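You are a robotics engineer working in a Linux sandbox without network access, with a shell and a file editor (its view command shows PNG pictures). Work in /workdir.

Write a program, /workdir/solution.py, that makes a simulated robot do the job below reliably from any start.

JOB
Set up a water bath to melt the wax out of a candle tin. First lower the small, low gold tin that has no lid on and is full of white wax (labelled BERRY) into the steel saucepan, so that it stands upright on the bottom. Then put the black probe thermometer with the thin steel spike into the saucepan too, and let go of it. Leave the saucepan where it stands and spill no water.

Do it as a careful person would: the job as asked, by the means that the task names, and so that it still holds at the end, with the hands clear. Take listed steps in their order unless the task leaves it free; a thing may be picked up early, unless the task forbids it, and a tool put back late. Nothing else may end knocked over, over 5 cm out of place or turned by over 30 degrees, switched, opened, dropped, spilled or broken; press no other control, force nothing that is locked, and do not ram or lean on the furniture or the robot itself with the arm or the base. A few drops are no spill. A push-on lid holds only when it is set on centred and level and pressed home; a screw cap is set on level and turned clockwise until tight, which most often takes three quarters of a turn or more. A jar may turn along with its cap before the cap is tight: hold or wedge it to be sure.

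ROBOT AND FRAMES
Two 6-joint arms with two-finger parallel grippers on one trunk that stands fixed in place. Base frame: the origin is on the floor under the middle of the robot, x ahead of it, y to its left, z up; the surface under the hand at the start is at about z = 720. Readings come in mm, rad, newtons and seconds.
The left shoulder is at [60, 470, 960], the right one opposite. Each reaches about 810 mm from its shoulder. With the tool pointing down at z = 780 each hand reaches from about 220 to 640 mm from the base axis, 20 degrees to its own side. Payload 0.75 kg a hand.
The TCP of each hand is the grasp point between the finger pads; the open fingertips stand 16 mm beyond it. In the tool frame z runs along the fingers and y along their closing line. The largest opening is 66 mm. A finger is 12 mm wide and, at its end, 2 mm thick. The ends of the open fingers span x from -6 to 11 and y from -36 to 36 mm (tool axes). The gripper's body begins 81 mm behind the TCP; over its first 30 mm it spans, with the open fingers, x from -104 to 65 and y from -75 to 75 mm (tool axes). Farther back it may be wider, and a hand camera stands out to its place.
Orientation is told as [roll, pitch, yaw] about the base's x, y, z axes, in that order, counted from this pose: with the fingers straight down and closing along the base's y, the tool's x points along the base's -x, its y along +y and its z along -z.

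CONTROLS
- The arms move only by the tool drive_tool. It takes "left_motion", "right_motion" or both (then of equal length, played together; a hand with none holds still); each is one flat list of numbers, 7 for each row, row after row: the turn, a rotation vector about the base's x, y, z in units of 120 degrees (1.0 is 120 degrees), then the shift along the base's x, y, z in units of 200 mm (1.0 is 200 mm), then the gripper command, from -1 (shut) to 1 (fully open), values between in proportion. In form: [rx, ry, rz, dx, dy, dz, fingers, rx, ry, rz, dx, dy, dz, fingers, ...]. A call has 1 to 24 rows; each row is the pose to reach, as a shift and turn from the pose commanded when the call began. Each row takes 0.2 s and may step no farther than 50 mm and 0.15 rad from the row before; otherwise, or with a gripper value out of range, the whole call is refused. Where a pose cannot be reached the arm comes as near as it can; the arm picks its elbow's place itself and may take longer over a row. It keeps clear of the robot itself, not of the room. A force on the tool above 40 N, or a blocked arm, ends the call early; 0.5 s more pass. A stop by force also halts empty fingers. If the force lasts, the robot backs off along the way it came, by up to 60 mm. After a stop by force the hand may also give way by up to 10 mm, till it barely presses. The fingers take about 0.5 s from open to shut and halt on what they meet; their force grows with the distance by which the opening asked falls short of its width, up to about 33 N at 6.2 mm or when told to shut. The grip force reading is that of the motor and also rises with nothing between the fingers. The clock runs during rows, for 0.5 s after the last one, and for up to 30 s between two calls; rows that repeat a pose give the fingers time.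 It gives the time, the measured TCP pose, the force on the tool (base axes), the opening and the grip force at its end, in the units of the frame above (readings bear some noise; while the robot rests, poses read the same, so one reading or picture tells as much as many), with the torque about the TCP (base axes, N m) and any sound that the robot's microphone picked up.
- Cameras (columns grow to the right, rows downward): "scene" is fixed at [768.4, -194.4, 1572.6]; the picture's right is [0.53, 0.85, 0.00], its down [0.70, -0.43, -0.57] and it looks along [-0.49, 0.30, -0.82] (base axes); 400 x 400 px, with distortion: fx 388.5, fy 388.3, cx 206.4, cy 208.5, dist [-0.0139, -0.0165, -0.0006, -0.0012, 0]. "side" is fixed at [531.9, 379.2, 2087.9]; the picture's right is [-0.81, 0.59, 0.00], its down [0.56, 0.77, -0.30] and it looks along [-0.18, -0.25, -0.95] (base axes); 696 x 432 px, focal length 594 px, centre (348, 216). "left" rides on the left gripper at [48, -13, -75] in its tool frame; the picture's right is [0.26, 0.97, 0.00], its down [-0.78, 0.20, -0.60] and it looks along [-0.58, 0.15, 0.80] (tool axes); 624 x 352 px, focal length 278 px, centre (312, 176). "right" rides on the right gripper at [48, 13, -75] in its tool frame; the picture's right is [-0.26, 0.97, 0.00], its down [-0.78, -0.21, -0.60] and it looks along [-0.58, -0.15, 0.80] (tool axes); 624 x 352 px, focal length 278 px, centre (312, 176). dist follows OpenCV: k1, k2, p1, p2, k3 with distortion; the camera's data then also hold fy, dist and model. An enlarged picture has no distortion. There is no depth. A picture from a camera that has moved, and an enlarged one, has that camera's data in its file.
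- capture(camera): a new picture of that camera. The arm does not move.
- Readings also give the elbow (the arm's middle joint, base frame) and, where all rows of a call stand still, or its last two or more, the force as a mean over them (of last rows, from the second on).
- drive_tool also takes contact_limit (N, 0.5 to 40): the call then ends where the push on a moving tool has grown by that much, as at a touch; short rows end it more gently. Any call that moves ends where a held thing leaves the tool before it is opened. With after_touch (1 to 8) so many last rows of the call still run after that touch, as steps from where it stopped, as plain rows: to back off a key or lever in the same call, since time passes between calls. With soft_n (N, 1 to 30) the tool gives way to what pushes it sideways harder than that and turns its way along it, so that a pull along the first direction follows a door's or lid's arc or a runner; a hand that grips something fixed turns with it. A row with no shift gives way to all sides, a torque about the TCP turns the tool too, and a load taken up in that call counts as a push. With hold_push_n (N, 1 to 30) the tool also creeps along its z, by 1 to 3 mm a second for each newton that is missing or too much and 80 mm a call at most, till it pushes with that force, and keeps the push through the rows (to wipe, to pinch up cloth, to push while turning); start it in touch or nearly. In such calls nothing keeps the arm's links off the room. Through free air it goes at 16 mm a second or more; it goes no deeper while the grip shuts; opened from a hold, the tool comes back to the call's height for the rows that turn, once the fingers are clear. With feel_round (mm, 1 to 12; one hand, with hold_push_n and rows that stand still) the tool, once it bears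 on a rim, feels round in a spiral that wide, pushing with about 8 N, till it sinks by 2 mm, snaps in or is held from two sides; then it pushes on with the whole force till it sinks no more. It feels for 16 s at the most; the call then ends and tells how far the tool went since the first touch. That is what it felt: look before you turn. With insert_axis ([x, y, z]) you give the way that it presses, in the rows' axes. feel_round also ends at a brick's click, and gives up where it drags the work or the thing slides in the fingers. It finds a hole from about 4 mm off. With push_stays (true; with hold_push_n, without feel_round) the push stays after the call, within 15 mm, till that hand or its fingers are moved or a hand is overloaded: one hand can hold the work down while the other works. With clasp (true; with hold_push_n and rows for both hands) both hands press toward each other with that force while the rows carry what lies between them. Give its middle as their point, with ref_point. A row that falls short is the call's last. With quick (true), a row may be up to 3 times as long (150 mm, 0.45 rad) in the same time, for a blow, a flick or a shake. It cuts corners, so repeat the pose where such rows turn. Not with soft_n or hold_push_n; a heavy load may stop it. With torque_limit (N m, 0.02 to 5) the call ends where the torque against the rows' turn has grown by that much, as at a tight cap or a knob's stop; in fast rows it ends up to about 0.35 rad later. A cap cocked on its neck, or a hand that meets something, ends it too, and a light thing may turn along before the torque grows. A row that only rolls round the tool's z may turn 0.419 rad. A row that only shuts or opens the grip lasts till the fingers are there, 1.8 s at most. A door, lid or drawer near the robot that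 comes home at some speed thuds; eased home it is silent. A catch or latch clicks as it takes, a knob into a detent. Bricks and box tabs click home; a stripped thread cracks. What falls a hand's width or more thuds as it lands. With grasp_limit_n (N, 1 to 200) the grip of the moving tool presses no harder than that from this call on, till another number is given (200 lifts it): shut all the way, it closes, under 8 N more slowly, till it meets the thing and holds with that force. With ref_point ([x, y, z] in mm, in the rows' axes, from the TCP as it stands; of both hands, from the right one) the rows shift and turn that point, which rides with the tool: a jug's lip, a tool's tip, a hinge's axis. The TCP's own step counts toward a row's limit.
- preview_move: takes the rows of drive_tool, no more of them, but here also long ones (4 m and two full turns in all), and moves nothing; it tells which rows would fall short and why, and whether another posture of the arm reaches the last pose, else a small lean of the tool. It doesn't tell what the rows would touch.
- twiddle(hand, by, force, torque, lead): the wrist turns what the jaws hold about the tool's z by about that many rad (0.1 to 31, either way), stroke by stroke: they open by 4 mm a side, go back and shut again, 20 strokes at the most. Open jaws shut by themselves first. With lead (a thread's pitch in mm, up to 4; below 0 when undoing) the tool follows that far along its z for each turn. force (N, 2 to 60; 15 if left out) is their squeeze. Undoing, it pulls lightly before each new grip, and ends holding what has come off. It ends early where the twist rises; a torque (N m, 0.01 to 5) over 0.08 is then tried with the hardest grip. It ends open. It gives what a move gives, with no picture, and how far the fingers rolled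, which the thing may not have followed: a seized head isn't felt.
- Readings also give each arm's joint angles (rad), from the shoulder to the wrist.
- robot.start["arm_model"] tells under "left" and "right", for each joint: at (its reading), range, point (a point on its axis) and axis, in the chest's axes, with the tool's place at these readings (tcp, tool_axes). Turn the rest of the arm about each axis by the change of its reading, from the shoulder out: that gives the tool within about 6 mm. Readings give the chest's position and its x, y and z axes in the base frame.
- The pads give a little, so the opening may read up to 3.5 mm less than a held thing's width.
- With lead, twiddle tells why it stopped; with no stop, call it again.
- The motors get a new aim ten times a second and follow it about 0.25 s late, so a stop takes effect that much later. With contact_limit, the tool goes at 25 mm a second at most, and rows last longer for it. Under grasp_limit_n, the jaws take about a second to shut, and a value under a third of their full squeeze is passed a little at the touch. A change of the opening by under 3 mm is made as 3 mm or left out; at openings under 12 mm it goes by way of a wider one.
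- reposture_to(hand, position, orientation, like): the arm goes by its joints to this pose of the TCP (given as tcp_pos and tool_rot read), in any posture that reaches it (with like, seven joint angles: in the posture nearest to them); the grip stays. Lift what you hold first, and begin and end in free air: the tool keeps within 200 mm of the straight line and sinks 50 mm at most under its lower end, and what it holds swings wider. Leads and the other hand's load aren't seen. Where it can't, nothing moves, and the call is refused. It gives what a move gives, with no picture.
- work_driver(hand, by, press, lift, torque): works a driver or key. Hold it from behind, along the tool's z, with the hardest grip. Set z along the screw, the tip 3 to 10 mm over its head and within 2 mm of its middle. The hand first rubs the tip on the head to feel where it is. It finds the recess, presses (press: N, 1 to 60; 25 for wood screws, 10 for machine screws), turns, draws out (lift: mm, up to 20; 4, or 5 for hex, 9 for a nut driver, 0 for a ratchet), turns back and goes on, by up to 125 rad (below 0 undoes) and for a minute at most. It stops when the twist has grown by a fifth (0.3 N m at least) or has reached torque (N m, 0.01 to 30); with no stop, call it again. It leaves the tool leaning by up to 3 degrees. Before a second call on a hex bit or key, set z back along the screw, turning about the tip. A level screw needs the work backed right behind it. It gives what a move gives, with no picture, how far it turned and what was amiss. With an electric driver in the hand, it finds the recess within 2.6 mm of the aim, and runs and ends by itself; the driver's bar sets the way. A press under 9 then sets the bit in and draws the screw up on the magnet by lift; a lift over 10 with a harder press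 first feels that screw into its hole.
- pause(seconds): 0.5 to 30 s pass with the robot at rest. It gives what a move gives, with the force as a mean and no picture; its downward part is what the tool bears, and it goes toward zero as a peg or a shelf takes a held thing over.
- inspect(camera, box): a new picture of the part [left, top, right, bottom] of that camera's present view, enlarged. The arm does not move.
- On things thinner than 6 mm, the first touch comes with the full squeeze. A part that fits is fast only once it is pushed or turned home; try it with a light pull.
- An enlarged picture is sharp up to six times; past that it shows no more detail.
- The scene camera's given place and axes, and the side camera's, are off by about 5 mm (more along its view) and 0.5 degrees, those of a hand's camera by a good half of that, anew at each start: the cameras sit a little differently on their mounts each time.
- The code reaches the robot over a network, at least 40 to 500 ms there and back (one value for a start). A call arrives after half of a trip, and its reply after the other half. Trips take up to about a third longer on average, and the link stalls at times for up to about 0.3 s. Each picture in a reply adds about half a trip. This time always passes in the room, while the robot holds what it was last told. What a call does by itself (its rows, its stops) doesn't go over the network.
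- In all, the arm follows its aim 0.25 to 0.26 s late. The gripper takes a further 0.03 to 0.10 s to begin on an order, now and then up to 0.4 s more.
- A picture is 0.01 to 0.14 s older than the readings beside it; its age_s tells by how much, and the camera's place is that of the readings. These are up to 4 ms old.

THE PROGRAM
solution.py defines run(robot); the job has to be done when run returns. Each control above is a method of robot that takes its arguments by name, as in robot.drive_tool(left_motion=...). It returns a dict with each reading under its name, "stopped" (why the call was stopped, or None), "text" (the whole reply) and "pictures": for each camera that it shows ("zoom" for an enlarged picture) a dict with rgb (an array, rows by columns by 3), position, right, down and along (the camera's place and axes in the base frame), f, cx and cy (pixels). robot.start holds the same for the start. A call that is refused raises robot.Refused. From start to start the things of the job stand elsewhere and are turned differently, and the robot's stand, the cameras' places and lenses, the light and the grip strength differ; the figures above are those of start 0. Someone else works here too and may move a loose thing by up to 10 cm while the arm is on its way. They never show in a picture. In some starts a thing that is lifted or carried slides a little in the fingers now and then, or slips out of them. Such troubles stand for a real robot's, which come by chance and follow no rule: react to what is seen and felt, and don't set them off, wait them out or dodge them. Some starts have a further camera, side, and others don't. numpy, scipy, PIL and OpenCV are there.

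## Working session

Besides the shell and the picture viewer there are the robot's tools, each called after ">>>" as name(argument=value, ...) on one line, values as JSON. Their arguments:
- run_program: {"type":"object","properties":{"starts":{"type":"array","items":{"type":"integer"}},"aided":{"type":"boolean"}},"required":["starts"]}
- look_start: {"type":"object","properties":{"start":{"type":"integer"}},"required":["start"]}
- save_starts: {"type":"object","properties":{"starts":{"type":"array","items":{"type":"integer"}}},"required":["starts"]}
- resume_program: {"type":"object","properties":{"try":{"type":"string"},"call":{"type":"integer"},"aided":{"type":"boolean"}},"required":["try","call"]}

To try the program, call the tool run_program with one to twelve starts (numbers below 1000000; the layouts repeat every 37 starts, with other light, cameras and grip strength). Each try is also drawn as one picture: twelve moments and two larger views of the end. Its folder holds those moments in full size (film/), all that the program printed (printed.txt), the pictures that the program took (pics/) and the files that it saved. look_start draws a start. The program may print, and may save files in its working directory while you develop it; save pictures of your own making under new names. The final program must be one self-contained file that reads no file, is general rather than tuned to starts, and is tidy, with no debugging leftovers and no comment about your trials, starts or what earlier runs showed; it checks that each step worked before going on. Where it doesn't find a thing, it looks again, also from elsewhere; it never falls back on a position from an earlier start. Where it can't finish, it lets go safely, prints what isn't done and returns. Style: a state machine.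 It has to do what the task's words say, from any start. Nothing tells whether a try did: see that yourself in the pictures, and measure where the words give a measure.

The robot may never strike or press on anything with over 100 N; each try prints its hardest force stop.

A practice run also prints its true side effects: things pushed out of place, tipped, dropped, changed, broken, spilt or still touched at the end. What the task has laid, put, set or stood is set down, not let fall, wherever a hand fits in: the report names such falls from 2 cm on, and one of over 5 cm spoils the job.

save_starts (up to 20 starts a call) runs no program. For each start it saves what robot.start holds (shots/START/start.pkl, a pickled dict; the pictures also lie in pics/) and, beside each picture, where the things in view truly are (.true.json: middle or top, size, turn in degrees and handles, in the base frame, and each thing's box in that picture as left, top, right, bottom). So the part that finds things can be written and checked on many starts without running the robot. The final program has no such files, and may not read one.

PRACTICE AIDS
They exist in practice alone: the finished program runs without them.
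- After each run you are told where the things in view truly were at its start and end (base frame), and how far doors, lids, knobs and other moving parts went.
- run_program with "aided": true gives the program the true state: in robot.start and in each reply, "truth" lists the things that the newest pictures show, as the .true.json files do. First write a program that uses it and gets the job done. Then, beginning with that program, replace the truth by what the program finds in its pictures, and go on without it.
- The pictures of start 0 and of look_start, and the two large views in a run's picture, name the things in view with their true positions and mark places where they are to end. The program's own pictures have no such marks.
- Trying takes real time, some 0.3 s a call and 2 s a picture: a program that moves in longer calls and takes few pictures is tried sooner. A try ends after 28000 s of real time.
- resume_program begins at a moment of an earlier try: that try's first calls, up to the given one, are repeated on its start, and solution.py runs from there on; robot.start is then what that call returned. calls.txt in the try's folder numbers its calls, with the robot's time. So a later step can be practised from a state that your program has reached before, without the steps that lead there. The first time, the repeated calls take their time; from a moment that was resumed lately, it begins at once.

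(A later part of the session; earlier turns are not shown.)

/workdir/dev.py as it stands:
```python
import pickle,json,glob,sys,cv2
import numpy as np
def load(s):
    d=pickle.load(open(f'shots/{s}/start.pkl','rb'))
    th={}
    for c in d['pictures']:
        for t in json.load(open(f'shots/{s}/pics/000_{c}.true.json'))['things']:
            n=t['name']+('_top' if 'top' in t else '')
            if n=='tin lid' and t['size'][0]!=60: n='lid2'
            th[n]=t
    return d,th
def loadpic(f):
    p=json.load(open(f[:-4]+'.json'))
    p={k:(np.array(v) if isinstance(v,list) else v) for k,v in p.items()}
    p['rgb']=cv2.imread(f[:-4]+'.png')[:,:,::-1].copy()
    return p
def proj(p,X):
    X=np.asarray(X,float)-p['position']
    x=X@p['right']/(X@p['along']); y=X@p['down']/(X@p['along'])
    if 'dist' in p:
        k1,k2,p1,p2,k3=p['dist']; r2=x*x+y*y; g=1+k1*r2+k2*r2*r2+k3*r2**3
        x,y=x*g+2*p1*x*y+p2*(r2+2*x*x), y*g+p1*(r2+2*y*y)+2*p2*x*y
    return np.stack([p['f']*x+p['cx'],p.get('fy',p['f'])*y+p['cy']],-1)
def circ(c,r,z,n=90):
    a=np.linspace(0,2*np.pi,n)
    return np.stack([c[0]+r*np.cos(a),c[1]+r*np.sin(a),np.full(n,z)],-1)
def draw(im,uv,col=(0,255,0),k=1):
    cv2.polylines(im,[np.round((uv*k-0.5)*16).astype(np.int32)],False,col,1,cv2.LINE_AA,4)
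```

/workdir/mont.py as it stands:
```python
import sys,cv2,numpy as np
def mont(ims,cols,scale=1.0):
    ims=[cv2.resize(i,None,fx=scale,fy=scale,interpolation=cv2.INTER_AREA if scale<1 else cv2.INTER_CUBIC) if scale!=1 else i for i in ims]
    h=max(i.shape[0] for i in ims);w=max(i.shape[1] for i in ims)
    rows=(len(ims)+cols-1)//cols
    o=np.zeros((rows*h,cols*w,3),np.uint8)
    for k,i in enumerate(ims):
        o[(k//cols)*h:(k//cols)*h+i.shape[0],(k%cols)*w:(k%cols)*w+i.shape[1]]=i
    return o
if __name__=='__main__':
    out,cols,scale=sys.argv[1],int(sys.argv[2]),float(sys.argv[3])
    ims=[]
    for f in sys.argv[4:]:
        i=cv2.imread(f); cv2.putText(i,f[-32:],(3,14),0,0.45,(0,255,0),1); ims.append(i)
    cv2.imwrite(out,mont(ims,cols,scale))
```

View /workdir/v/a.png

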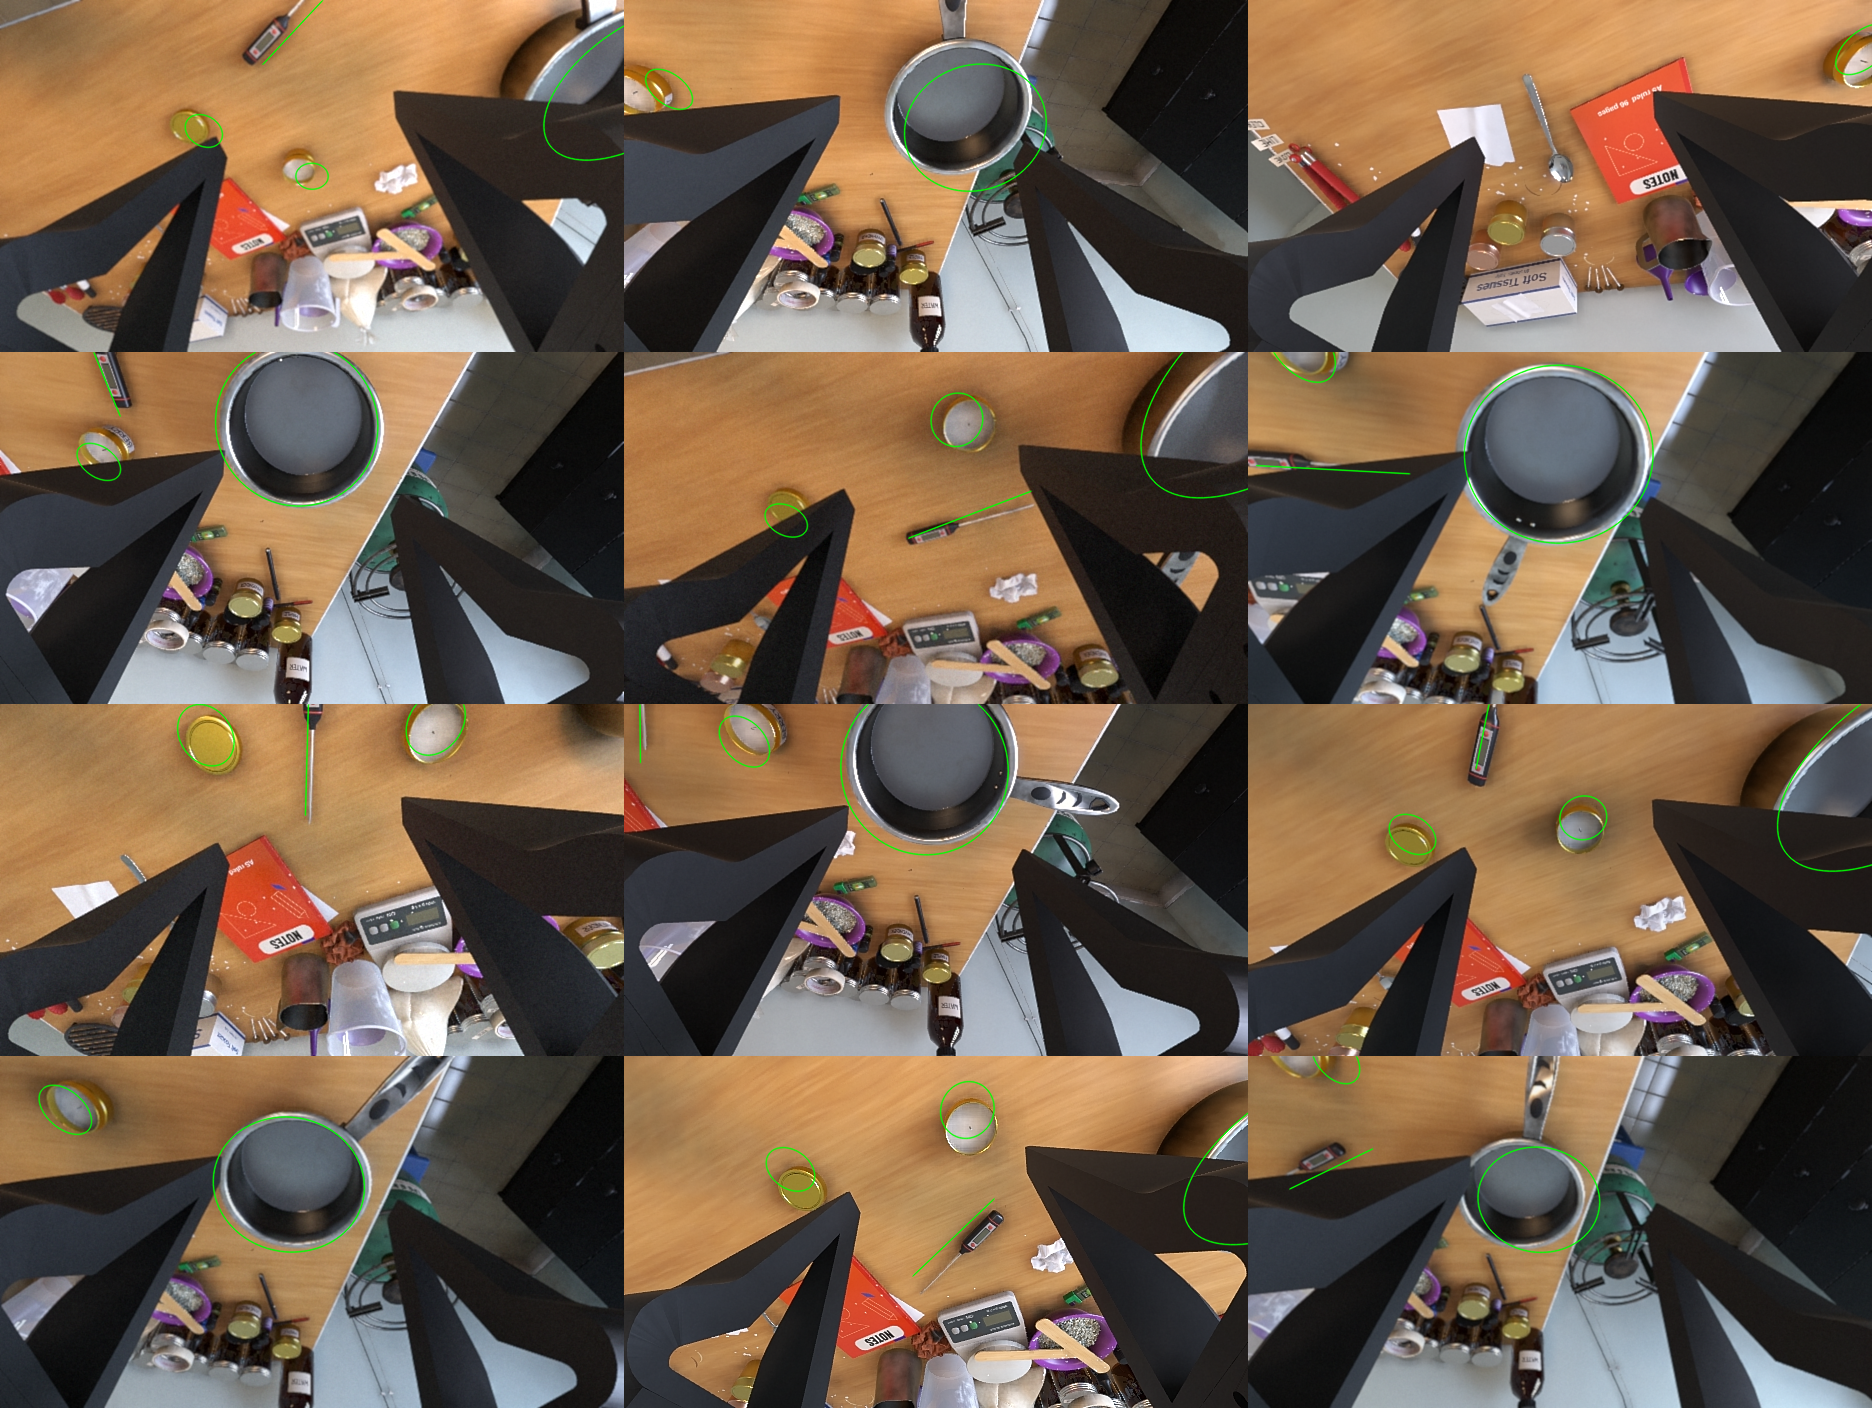

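```bash
cd /workdir; cat > lib0.py <<'E'
import numpy as np, time, pickle, cv2
from scipy.spatial.transform import Rotation as Rot
R0=np.diag([-1.,1,-1])
def rv(v): return Rot.from_rotvec(v).as_matrix()
def lg(R): return Rot.from_matrix(R).as_rotvec()
def rpy(a): return Rot.from_euler('xyz',a).as_matrix()@R0
def proj(p,X):
    X=np.asarray(X,float)-p['position']
    x=X@p['right']/(X@p['along']); y=X@p['down']/(X@p['along'])
    return np.stack([p['f']*x+p['cx'],p.get('fy',p['f'])*y+p['cy']],-1)
class Bot:
    def __init__(s,robot):
        s.r=robot; s.last=dict(robot.start); s.grip={'left':1,'right':1}; s.log=[]; s.pics=[]
    def pose(s,h): return np.array(s.last[h+'_tcp_pos']), rpy(s.last[h+'_tool_rot'])
    def step(s,h,d,w=(0,0,0),g=None,speed=40,hold=0,**kw):
        d=np.array(d,float);w=np.array(w,float)
        if g is not None: s.grip[h]=g
        n=int(max(1,np.ceil(np.linalg.norm(d)/speed),np.ceil(np.linalg.norm(w)/0.13)))
        k=int(np.ceil(n/20))
        for _ in range(k):
            m=int(np.ceil(n/k)); rows=[]
            for i in list(range(1,m+1))+[m]*hold: rows+=list(w/k*i/m/np.radians(120))+list(d/k*i/m/200)+[s.grip[h]]
            r=s.r.drive_tool(**{h+'_motion':[float(x) for x in rows]},**kw)
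            s.last.update(r)
            s.log.append((h,d/k,w/k,{a:b for a,b in r.items() if a not in('pictures',)}))
            if r['stopped']: print('STOP',r['stopped']); break
        return r
    def goto(s,h,P,R,n=1,**kw):
        for i in range(n):
            p,Q=s.pose(h)
            r=s.step(h,P-p,lg(R@Q.T),**kw)
        return r
    def keep(s,tag,r):
        p=list(r['pictures'].values())[0]
        s.pics.append((tag,p,{a:b for a,b in s.last.items() if a not in('pictures','text')},r.get('truth')))
        return p
    def cap(s,c,tag=''): return s.keep(c+':'+tag,s.r.capture(camera=c))
    def zoom(s,c,ref,X,half,tag=''):
        uv=proj(ref,X); k=ref['f']*half/((np.array(X)-ref['position'])@ref['along'])
        H,W=ref['rgb'].shape[:2]
        box=[int(max(0,uv[0]-k)),int(max(0,uv[1]-k)),int(min(W,uv[0]+k)),int(min(H,uv[1]+k))]
        try: return s.keep(c+':zoom:'+tag,s.r.inspect(camera=c,box=box))
        except s.r.Refused as e: print('refused',e)
    def save(s):
        pickle.dump({'log':s.log,'pics':s.pics,'start':s.r.start},open('data.pkl','wb'))
def truth(r):
    th={}
    for t in r['truth']:
        n=t['name']+('_top' if 'top' in t else '')
        if n=='tin lid' and t['size'][0]!=60: n='lid2'
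        th[n]=t
    return th
E
cat > e1.py <<'E'
def run(robot):
    b=Bot(robot); th=truth(robot.start); P=robot.start['pictures']
    for c in('scene','side'):
        if c in P:
            b.zoom(c,P[c],th['candle tin']['centre'],70,'tin')
            b.zoom(c,P[c],th['probe thermometer']['centre'],115,'thermo')
            b.zoom(c,P[c],np.array(th['saucepan_top']['top'])+[0,0,50],125,'pan')
    for h,sy in(('right',-1),('left',1)):
        p,R=b.pose(h)
        for z in(742,800,860):
          for tilt in (0,10,20):
            for r in range(560,720,10):
                az=-sy*np.radians(45); u=np.array([np.cos(az),np.sin(az),0])
                T=np.array([60,sy*470,z])+r*u
                RR=rpy([0,-np.radians(tilt),az])
                rows=[]
                for k in range(1,9): rows+=list(lg(RR@R.T)/np.radians(120)*k/8)+list((T-p)/200*k/8)+[1]
                o=robot.preview_move(**{h+'_motion':[float(x) for x in rows]})
                if 'short' in o['text'] and 'row' in o['text']:
                    print(h,z,tilt,r,o['text'][:200]); break
                last=o['text']
        print(last)
        break
    b.goto('left',np.array([300,450,1000.]),rpy([0,0,0]))
    T=np.array([420,-200,830.])
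    for yaw in(0,45,90,135):
        b.goto('right',T,rpy([0,0,np.radians(yaw)]),2)
        for c in('scene','side'):
            if c in P: b.zoom(c,P[c],T+[0,0,60],150,'grip')
    b.goto('right',T,rpy([0,0,0]),2)
    for g in(1,0.75,0.2,-0.35):
        b.step('right',[0,0,0],g=g,hold=3); print(b.last['right_opening']); b.cap('right','g')
    b.save()
E
cat lib0.py e1.py > solution.py
```

```text
(no output)
```

>>> run_program(starts=[18,10], aided=true)

```text
start 18: the program ran to its end; ended at 42 s after 117 calls; force stops 0; side effects: none; picture: runs/004_start18/film.png
truly, at the start (base frame, mm): candle tin middle [409.0, -79.0, 738.0], turned -17.0 degrees; saucepan top [448.0, 114.0, 726.0], turned 179.0 degrees; probe thermometer middle [342.0, -228.0, 728.0], turned -166.0 degrees; saucepan middle [376.0, 115.0, 763.0], turned 179.0 degrees; tin lid middle [350.0, -350.0, 726.0], turned -90.0 degrees
truly, at the end (base frame, mm): candle tin middle [409.0, -79.0, 738.0], turned -17.0 degrees; saucepan top [448.0, 114.0, 726.0], turned 179.0 degrees; probe thermometer middle [342.0, -228.0, 728.0], turned -166.0 degrees; saucepan middle [376.0, 115.0, 763.0], turned 179.0 degrees; thermometer power button middle [416.0, -209.0, 738.0], slid to -0.0 (shut 0.0, open 1.0); thermometer hold button middle [380.0, -218.0, 738.0], slid to -0.0 (shut 0.0, open 1.0); tin lid middle [350.0, -350.0, 726.0], turned -90.0 degrees; crumpled tissue middle [555.0, -26.0, 729.0], its own corners [[528.0, 10.0, 726.0], [534.0, -53.0, 720.0], [582.0, -56.0, 720.0], [576.0, -1.0, 721.0]], 61% lying open; scale power button middle [657.0, -183.0, 744.0], slid to -0.0 (shut 0.0, open 1.0); scale tare button middle [659.0, -200.0, 744.0], slid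 to -0.0 (shut 0.0, open 1.0); scale light button middle [662.0, -217.0, 744.0], slid to -0.0 (shut 0.0, open 1.0); paper tissue middle [615.0, -337.0, 720.0], its own corners [[543.0, -324.0, 720.0], [597.0, -408.0, 720.0], [686.0, -351.0, 720.0], [633.0, -267.0, 720.0]], 100% lying open; notebook cover middle [588.0, -390.0, 726.0], turned to -0.0 degrees (shut 0.0, open 178.0); notebook middle [588.0, -390.0, 723.0], turned -76.0 degrees; rag middle [701.0, -274.0, 730.0], its own corners [[655.0, -242.0, 724.0], [675.0, -303.0, 722.0], [739.0, -309.0, 725.0], [738.0, -243.0, 726.0]], 54% lying open; kitchen scale middle [719.0, -161.0, 741.0], turned -83.0 degrees
truly, parts that move: thermometer hold button slides from 0 (shut) to 1 (open) mm: -0 at the start, -0 to -0 on the way, -0 at the end; thermometer power button slides from 0 (shut) to 1 (open) mm: -0 at the start, -0 to -0 on the way, -0 at the end; scale power button slides from 0 (shut) to 1 (open) mm: -0 at the start, -0 to -0 on the way, -0 at the end; scale tare button slides from 0 (shut) to 1 (open) mm: -0 at the start, -0 to -0 on the way, -0 at the end; scale light button slides from 0 (shut) to 1 (open) mm: -0 at the start, -0 to -0 on the way, -0 at the end; notebook cover turns from 0 (shut) to 178 (open) degrees: -0 at the start, -0 to -0 on the way, -0 at the end; lighter button slides from 0 (shut) to 4 (open) mm: -0 at the start, -0 to -0 on the way, -0 at the end
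right 742 0 610 right hand would fall short: row 8 (row 8: joint 2 at its end (1 is at the shoulder); short by 13.0 mm and 0.017 rad; no clear posture reaches the last pose from here; it does with the tool turned by 
right 742 10 640 right hand would fall short: row 8 (row 8: joint 2 at its end (1 is at the shoulder); short by 8.0 mm and 0.017 rad; no clear posture reaches the last pose from here; it does with the tool turned by [
right 742 20 670 right hand would fall short: row 8 (row 8: joint 2 at its end (1 is at the shoulder); short by 6.0 mm and 0.0 rad; no clear posture reaches the last pose from here; it does with the tool turned by [0.
right 800 0 610 right hand would fall short: row 8 (row 8: joint 2 at its end (1 is at the shoulder); short by 5.0 mm and 0.017 rad; no clear posture reaches the last pose from here; it does with the tool turned by [
right 800 10 650 right hand would fall short: row 8 (row 8: joint 2 at its end (1 is at the shoulder); short by 14.0 mm and 0.017 rad; no clear posture reaches the last pose from here; it does with the tool turned by 
right 800 20 680 right hand would fall short: row 8 (row 8: joint 2 at its end (1 is at the shoulder); short by 10.0 mm and 0.017 rad; no clear posture reaches the last pose from here; it does with the tool turned by 
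right 860 0 610 right hand would fall short: row 8 (row 8: the arm is stretched; short by 18.0 mm and 0.035 rad; no clear posture reaches the last pose from here; it does with the tool turned by [0.524, 0.0, 0.0] rad
right 860 10 640 right hand would fall short: row 8 (row 8: the arm is stretched; short by 9.0 mm and 0.017 rad; no clear posture reaches the last pose from here; it does with the tool turned by [0.192, -0.192, 0.0] r
right 860 20 680 right hand would fall short: row 8 (row 8: joint 2 at its end (1 is at the shoulder); short by 18.0 mm and 0.035 rad; no clear posture reaches the last pose from here; it does with the tool turned by 
every row is in reach
65.9
58.0
39.9
21.0

start 10: the program ran to its end; ended at 36 s after 117 calls; force stops 0; side effects: none; picture: runs/004_start10/film.png
truly, at the start (base frame, mm): candle tin middle [424.0, -122.0, 738.0], turned 42.0 degrees; saucepan top [442.0, 162.0, 726.0], turned 150.0 degrees; probe thermometer middle [265.0, -175.0, 728.0], turned 144.0 degrees; saucepan middle [380.0, 198.0, 763.0], turned 150.0 degrees; thermometer hold button middle [297.0, -197.0, 738.0], slid to -0.0 (shut 0.0, open 1.0); tin lid middle [400.0, -350.0, 726.0], turned -90.0 degrees; crumpled tissue middle [605.0, -26.0, 729.0], its own corners [[578.0, 10.0, 726.0], [584.0, -53.0, 720.0], [632.0, -56.0, 720.0], [626.0, -1.0, 721.0]], 61% lying open
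truly, at the end (base frame, mm): candle tin middle [424.0, -122.0, 738.0], turned 42.0 degrees; saucepan top [442.0, 162.0, 726.0], turned 150.0 degrees; probe thermometer middle [265.0, -175.0, 728.0], turned 144.0 degrees; saucepan middle [380.0, 198.0, 763.0], turned 150.0 degrees; thermometer power button middle [327.0, -219.0, 738.0], slid to -0.0 (shut 0.0, open 1.0); thermometer hold button middle [297.0, -197.0, 738.0], slid to -0.0 (shut 0.0, open 1.0); tin lid middle [400.0, -350.0, 726.0], turned -90.0 degrees; crumpled tissue middle [605.0, -26.0, 729.0], its own corners [[578.0, 10.0, 726.0], [584.0, -53.0, 720.0], [632.0, -56.0, 720.0], [626.0, -1.0, 721.0]], 61% lying open; scale power button middle [707.0, -183.0, 744.0], slid to -0.0 (shut 0.0, open 1.0); paper tissue middle [665.0, -337.0, 720.0], its own corners [[593.0, -324.0, 720.0], [647.0, -408.0, 720.0], [736.0, -351.0, 720.0], [683.0, -267.0, 720.0]], 100% lying open; scale tare button middle [709.0, -200.0, 744.0], slid to -0.0 (shut 0.0, open 1.0); scale light button middle [712.0, -217.0, 744.0], slid to -0.0 (shut 0.0, open 1.0); notebook cover middle [638.0, -390.0, 726.0], turned to -0.0 degrees (shut 0.0, open 178.0); notebook middle [638.0, -390.0, 723.0], turned -76.0 degrees; rag middle [751.0, -274.0, 730.0], its own corners [[705.0, -242.0, 724.0], [725.0, -303.0, 722.0], [789.0, -309.0, 725.0], [788.0, -243.0, 726.0]], 54% lying open; lighter middle [694.0, 18.0, 726.0], turned -60.0 degrees
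truly, parts that move: thermometer hold button slides from 0 (shut) to 1 (open) mm: -0 at the start, -0 to -0 on the way, -0 at the end; thermometer power button slides from 0 (shut) to 1 (open) mm: -0 at the start, -0 to -0 on the way, -0 at the end; scale power button slides from 0 (shut) to 1 (open) mm: -0 at the start, -0 to -0 on the way, -0 at the end; scale tare button slides from 0 (shut) to 1 (open) mm: -0 at the start, -0 to -0 on the way, -0 at the end; scale light button slides from 0 (shut) to 1 (open) mm: -0 at the start, -0 to -0 on the way, -0 at the end; notebook cover turns from 0 (shut) to 178 (open) degrees: -0 at the start, -0 to -0 on the way, -0 at the end
right 742 0 610 right hand would fall short: row 8 (row 8: joint 2 at its end (1 is at the shoulder); short by 15.0 mm and 0.035 rad; no clear posture reaches the last pose from here; it does with the tool turned by 
right 742 10 640 right hand would fall short: row 8 (row 8: joint 2 at its end (1 is at the shoulder); short by 10.0 mm and 0.017 rad; no clear posture reaches the last pose from here; it does with the tool turned by 
right 742 20 670 right hand would fall short: row 8 (row 8: joint 2 at its end (1 is at the shoulder); short by 8.0 mm and 0.017 rad; no clear posture reaches the last pose from here; it does with the tool turned by [
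right 800 0 610 right hand would fall short: row 8 (row 8: joint 2 at its end (1 is at the shoulder); short by 7.0 mm and 0.017 rad; no clear posture reaches the last pose from here; it does with the tool turned by [
right 800 10 650 right hand would fall short: row 8 (row 8: joint 2 at its end (1 is at the shoulder); short by 17.0 mm and 0.052 rad; no clear posture reaches the last pose from here; it does with the tool turned by 
right 800 20 680 right hand would fall short: row 8 (row 8: joint 2 at its end (1 is at the shoulder); short by 11.0 mm and 0.017 rad; no clear posture reaches the last pose from here; it does with the tool turned by 
right 860 0 610 right hand would fall short: row 8 (row 8: the arm is stretched; short by 17.0 mm and 0.07 rad; no clear posture reaches the last pose from here; it does with the tool turned by [0.524, 0.0, 0.0] rad 
right 860 10 640 right hand would fall short: row 8 (row 8: the arm is stretched; short by 11.0 mm and 0.035 rad; no clear posture reaches the last pose from here; it does with the tool turned by [0.192, -0.192, 0.0] 
right 860 20 680 right hand would fall short: row 8 (row 8: joint 2 at its end (1 is at the shoulder); short by 20.0 mm and 0.07 rad; no clear posture reaches the last pose from here; it does with the tool turned by [
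every row is in reach
66.0
58.1
40.1
21.1
```

```bash
cd /workdir; ls runs/004_start18 runs/004_start18/pics | grep -v json | tr '\n' ' '; python3 mont.py v/a.png 4 1.0 $(ls runs/004_start18/pics/*zoom.png | head -14);  python3 mont.py v/b.png 2 1.0 $(ls runs/004_start18/pics/1*right.png)
```

```text
runs/004_start18: calls.txt data.pkl film film.png pics printed.txt solution.py  runs/004_start18/pics: 000_left.png 000_right.png 000_scene.png 000_side.png 001_zoom.png 002_zoom.png 003_zoom.png 004_zoom.png 005_zoom.png 006_zoom.png 097_zoom.png 098_zoom.png 102_zoom.png 103_zoom.png 106_zoom.png 107_zoom.png 111_zoom.png 112_zoom.png 117_right.png 119_right.png 122_right.png 124_right.png 
```

View /workdir/v/a.png

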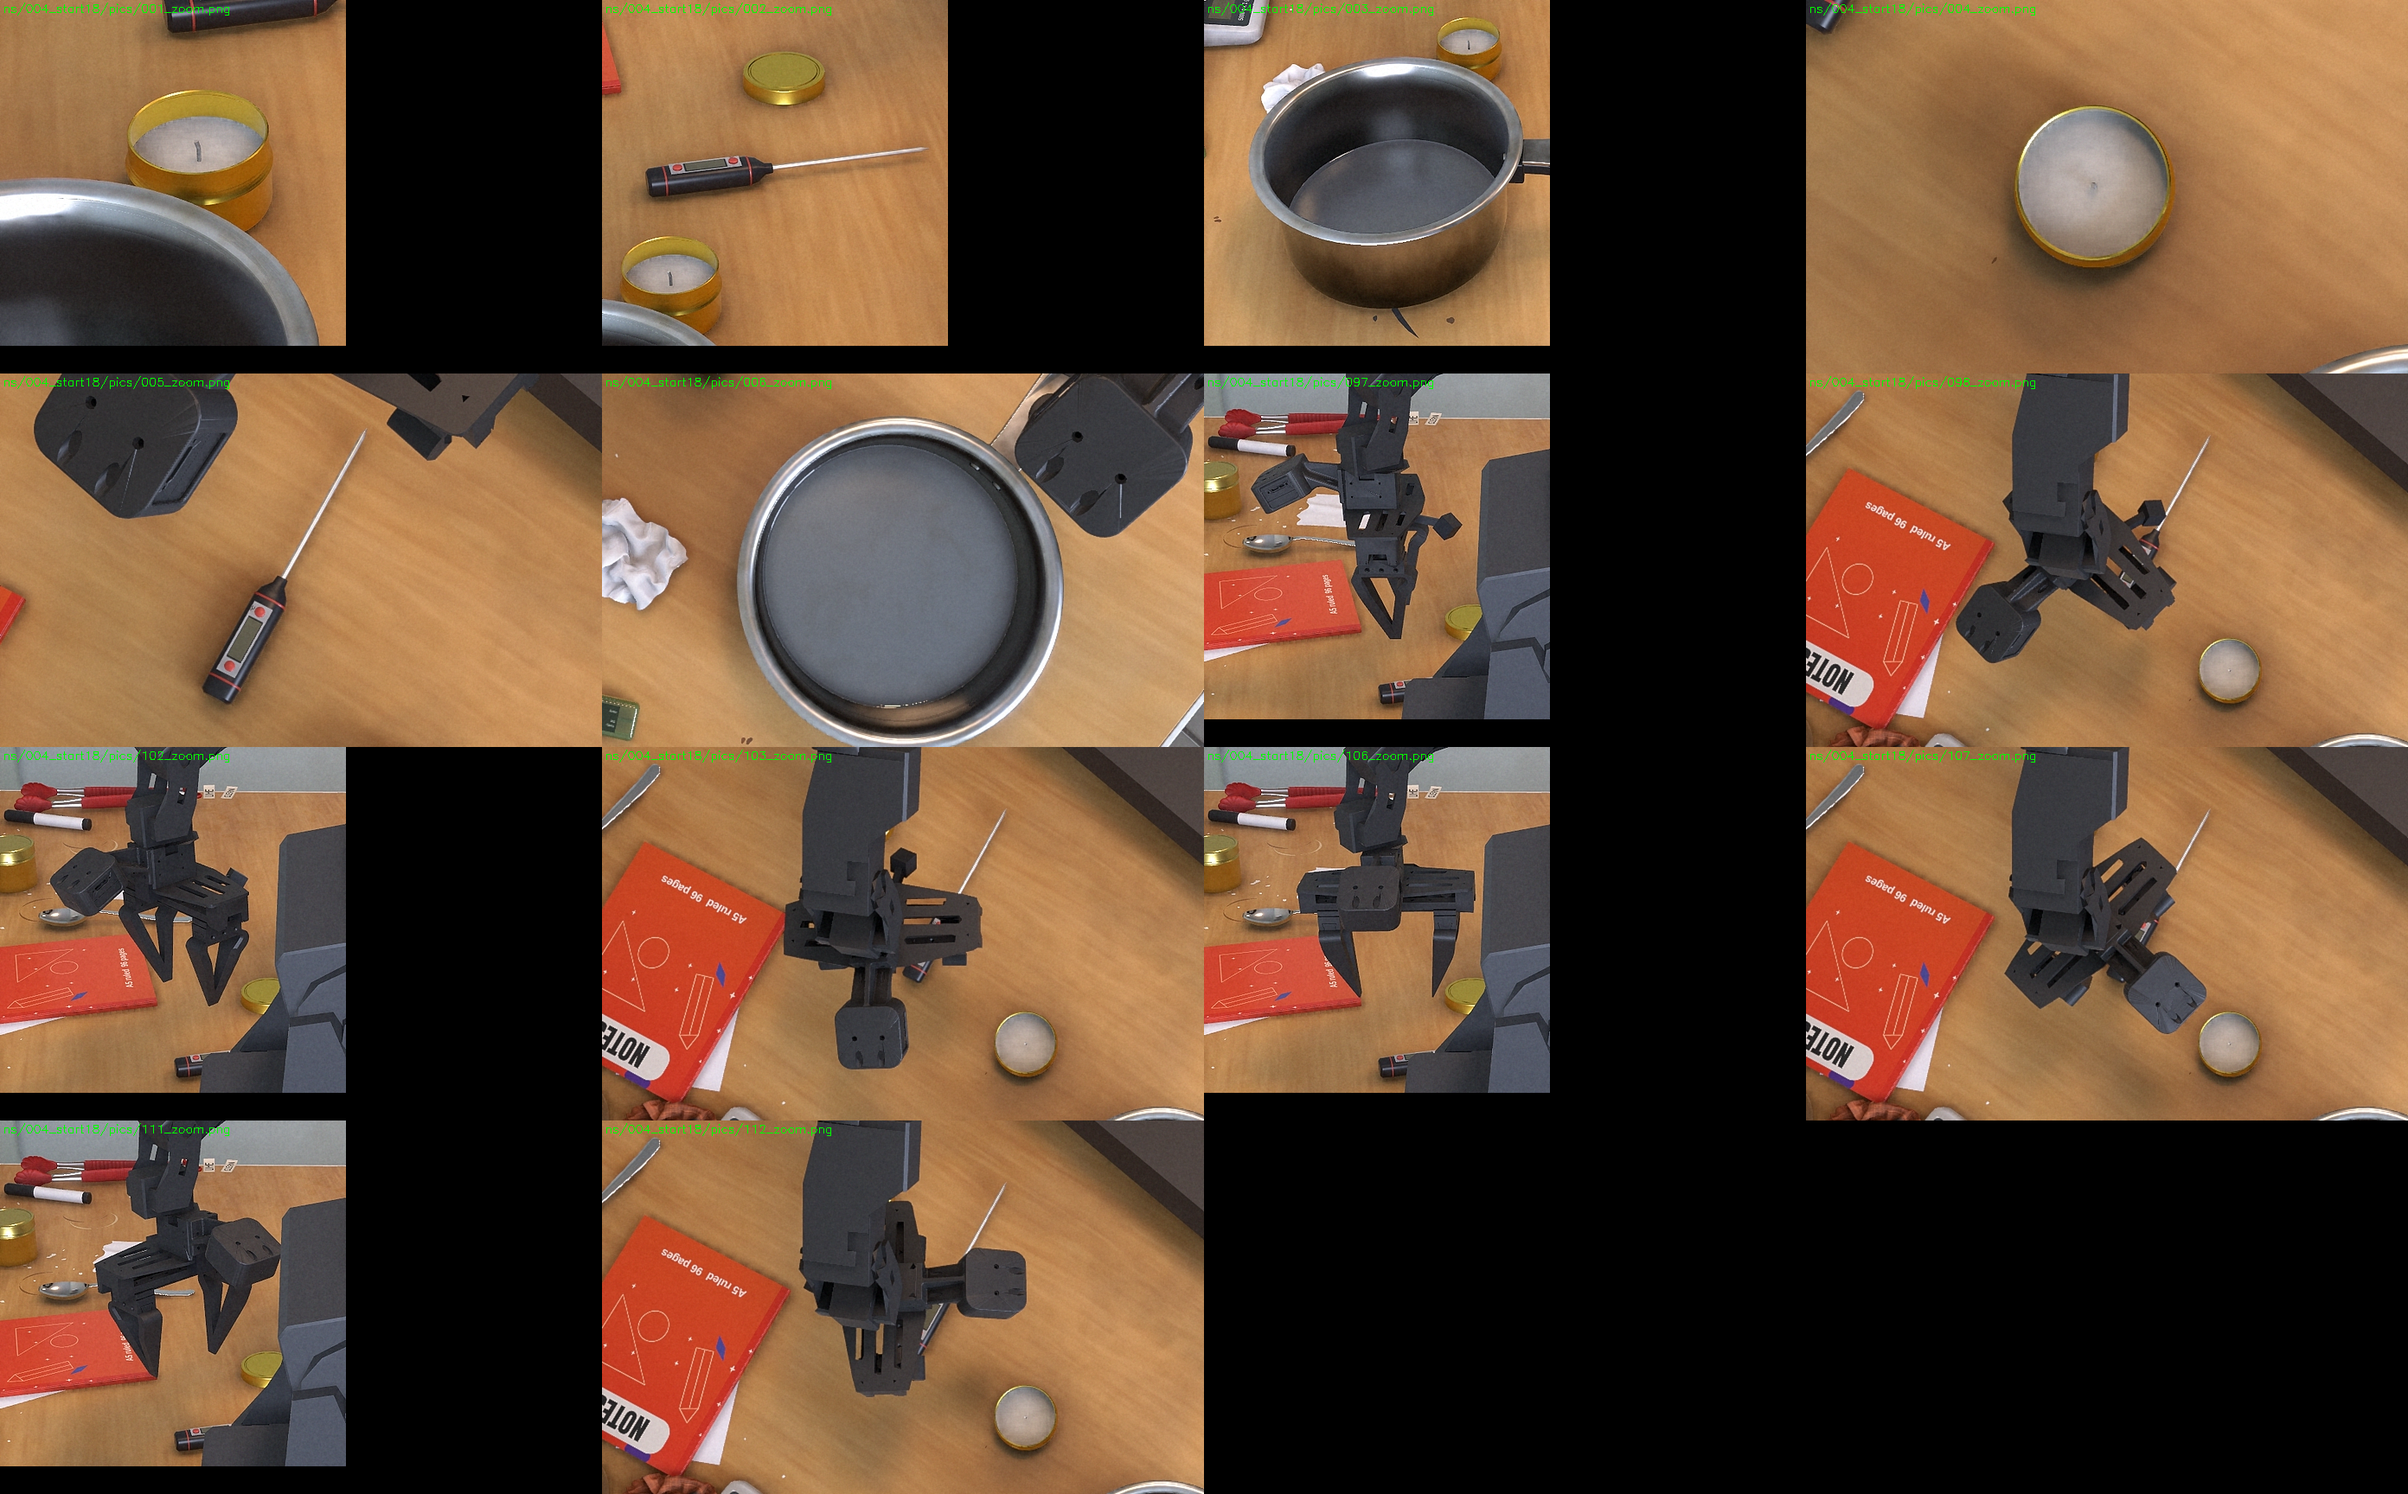

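View /workdir/v/b.png

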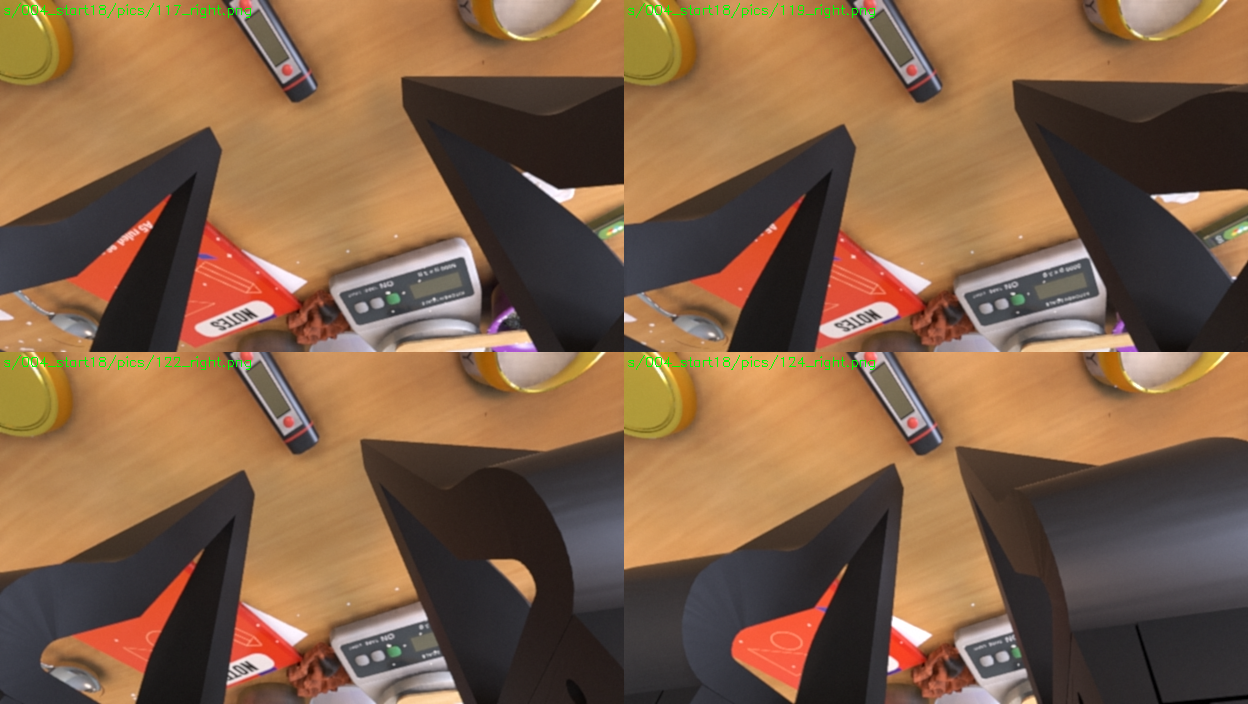

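```bash
cd /workdir; cat > t2.py <<'E'
from dev import *
from mont import mont
from scipy.optimize import least_squares
def rect(p,c,z,half,res):
    g=np.arange(-half,half,res)
    X,Y=np.meshgrid(g,g)
    P=np.stack([c[0]+X,c[1]-Y,np.full(X.shape,z)],-1)
    uv=proj(p,P).astype(np.float32)-0.5
    return cv2.remap(p['rgb'],uv[...,0],uv[...,1],cv2.INTER_CUBIC)[:,:,::-1].copy()
def grid(im,half,res,step):
    for v in np.arange(-half,half,step):
        k=int((v+half)/res)
        L=14 if v%(step*5)==0 else 6
        cv2.line(im,(k,0),(k,L),(0,255,0),1); cv2.line(im,(0,k),(L,k),(0,255,0),1)
    return im
if __name__=='__main__':
    D=pickle.load(open('runs/004_start18/data.pkl','rb'))
    _,th=load(18)
    P={t:p for t,p,_,_ in D['pics'][:6]}
    # thermometer in its own frame
    t=th['probe thermometer'];a=np.radians(t['yaw']);u=np.array([np.cos(a),np.sin(a),0]);w=np.array([-u[1],u[0],0])
    ims=[]
    for key,z in(('side:zoom:thermo',737),('side:zoom:thermo',728.5)):
        X,Y=np.meshgrid(np.arange(-120,120,0.15),np.arange(-25,25,0.15))
        Q=np.array([*t['centre'][:2],z])+X[...,None]*u-Y[...,None]*w
        uv=proj(P[key],Q).astype(np.float32)-.5
        im=cv2.remap(P[key]['rgb'],uv[...,0],uv[...,1],cv2.INTER_CUBIC)[:,:,::-1].copy()
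        for v in range(-120,120,5):
            k=int((v+120)/.15);cv2.line(im,(k,0),(k,20 if v%10==0 else 8),(0,255,0),1)
            if v%20==0: cv2.putText(im,str(v),(k-10,35),0,.45,(0,255,0))
        for v in range(-25,25,5): k=int((v+25)/.15);cv2.line(im,(0,k),(12,k),(0,255,0),1)
        ims.append(im)
    big=[cv2.resize(P[k]['rgb'][:,:,::-1],None,fx=2,fy=2,interpolation=cv2.INTER_CUBIC) for k in('scene:zoom:tin','scene:zoom:pan')]
    cv2.imwrite('v/a.png',mont(ims+[np.hstack(big)],1)[:]) if 0 else cv2.imwrite('v/a.png',np.vstack(ims+[np.hstack(big)]))
E
python3 t2.py
```

```text
(no output)
```

View /workdir/v/a.png

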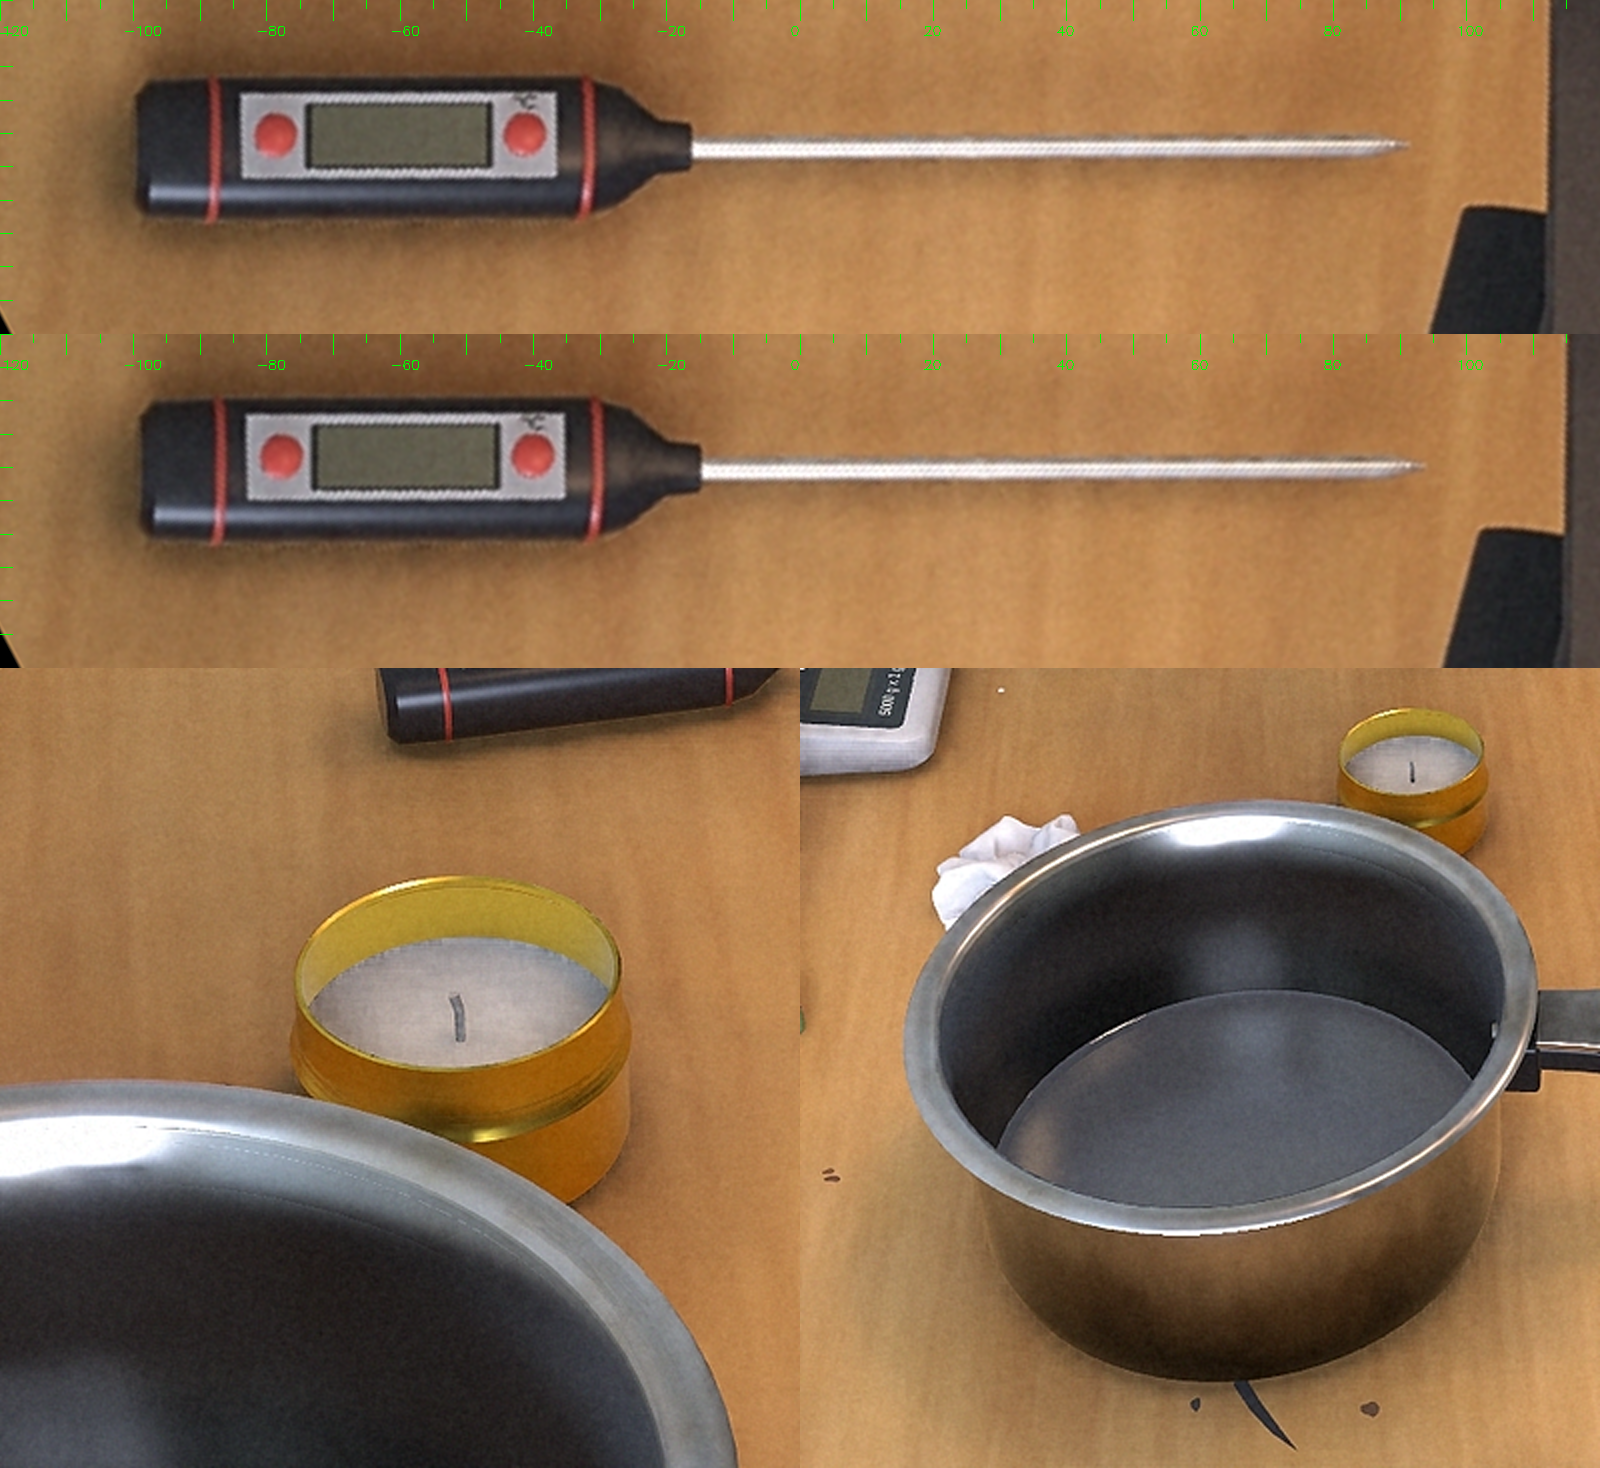

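```bash
cd /workdir; cat > e2.py <<'E'
SH={'left':np.array([60,470.]),'right':np.array([60,-470.])}
def ori(yaw,lean=0,roll=0): return rv([0,0,yaw])@rv([0,-lean,0])@rv([roll,0,0])@R0
def az(h,P): d=np.array(P[:2])-SH[h]; return np.arctan2(d[1],d[0])
def dist(h,P): return np.linalg.norm(np.array(P[:2])-SH[h])
def run(robot):
    b=Bot(robot); th=truth(robot.start); P=robot.start['pictures']; D=np.radians
    b.goto('right',np.array([330,-420,980.]),ori(0))
    pan=np.array(th['saucepan_top']['top']); tin=np.array(th['candle tin']['centre']); t=th['probe thermometer']
    b.goto('left',np.array([300,430,1000.]),ori(0))
    b.cap('scene')
    for c in('scene','side'):
        if c in P:
            b.zoom(c,P[c],tin,70,'tin')
            b.zoom(c,P[c],t['centre'],115,'thermo')
            b.zoom(c,P[c],pan+[0,0,50],135,'pan')
    a=az('left',pan)
    for z,dy,le,ro,back in[(990,0,0,0,60),(930,0,0,0,60),(880,0,0,0,60),(930,0,0,0,60),(930,0,-20,0,0),(880,0,-20,0,0),(930,0,0,15,60),(930,0,0,-15,60),(930,50,-10,0,30),(930,100,-10,0,30),(930,50,-10,0,30),(930,-50,-10,0,30),(930,-100,-10,0,30),(930,0,-10,0,30)]:
        y=a+D(dy); T=np.array([pan[0]-back*np.cos(y),pan[1]-back*np.sin(y),z])
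        b.goto('left',T,ori(y,D(le),D(ro))); b.cap('left','pan')
    b.goto('left',np.array([300,430,1000.]),ori(0))
    a=az('right',tin); le=np.arcsin(max(0,dist('right',tin)-570)/200)
    b.goto('right',np.array([*tin[:2],920.]),ori(a,le))
    for z,dy in[(900,0),(860,0),(820,0),(790,0),(860,0),(820,70),(820,-70)]:
        b.goto('right',np.array([*tin[:2],z]),rv(np.array([np.sin(a),-np.cos(a),0])*le)@ori(a+D(dy)),2 if z<800 else 1); b.cap('right','tin')
    u=np.array([np.cos(D(t['yaw'])),np.sin(D(t['yaw'])),0]); G=np.array(t['centre'])-50*u
    a=az('right',G); le=np.arcsin(max(0,dist('right',G)-570)/200)
    y=a+(D(t['yaw'])-a+np.pi/2)%np.pi-np.pi/2
    b.goto('right',np.array([*tin[:2],900.]),ori(az('right',tin),np.arcsin(max(0,dist('right',tin)-570)/200)))
    for z in(900,840,800,770):
        b.goto('right',np.array([*G[:2],z]),rv(np.array([np.sin(a),-np.cos(a),0])*le)@ori(y),2 if z<800 else 1); b.cap('right','thermo')
    b.step('right',[0,0,150])
    b.save()
E
cat lib0.py e2.py > solution.py
```

```text
(no output)
```

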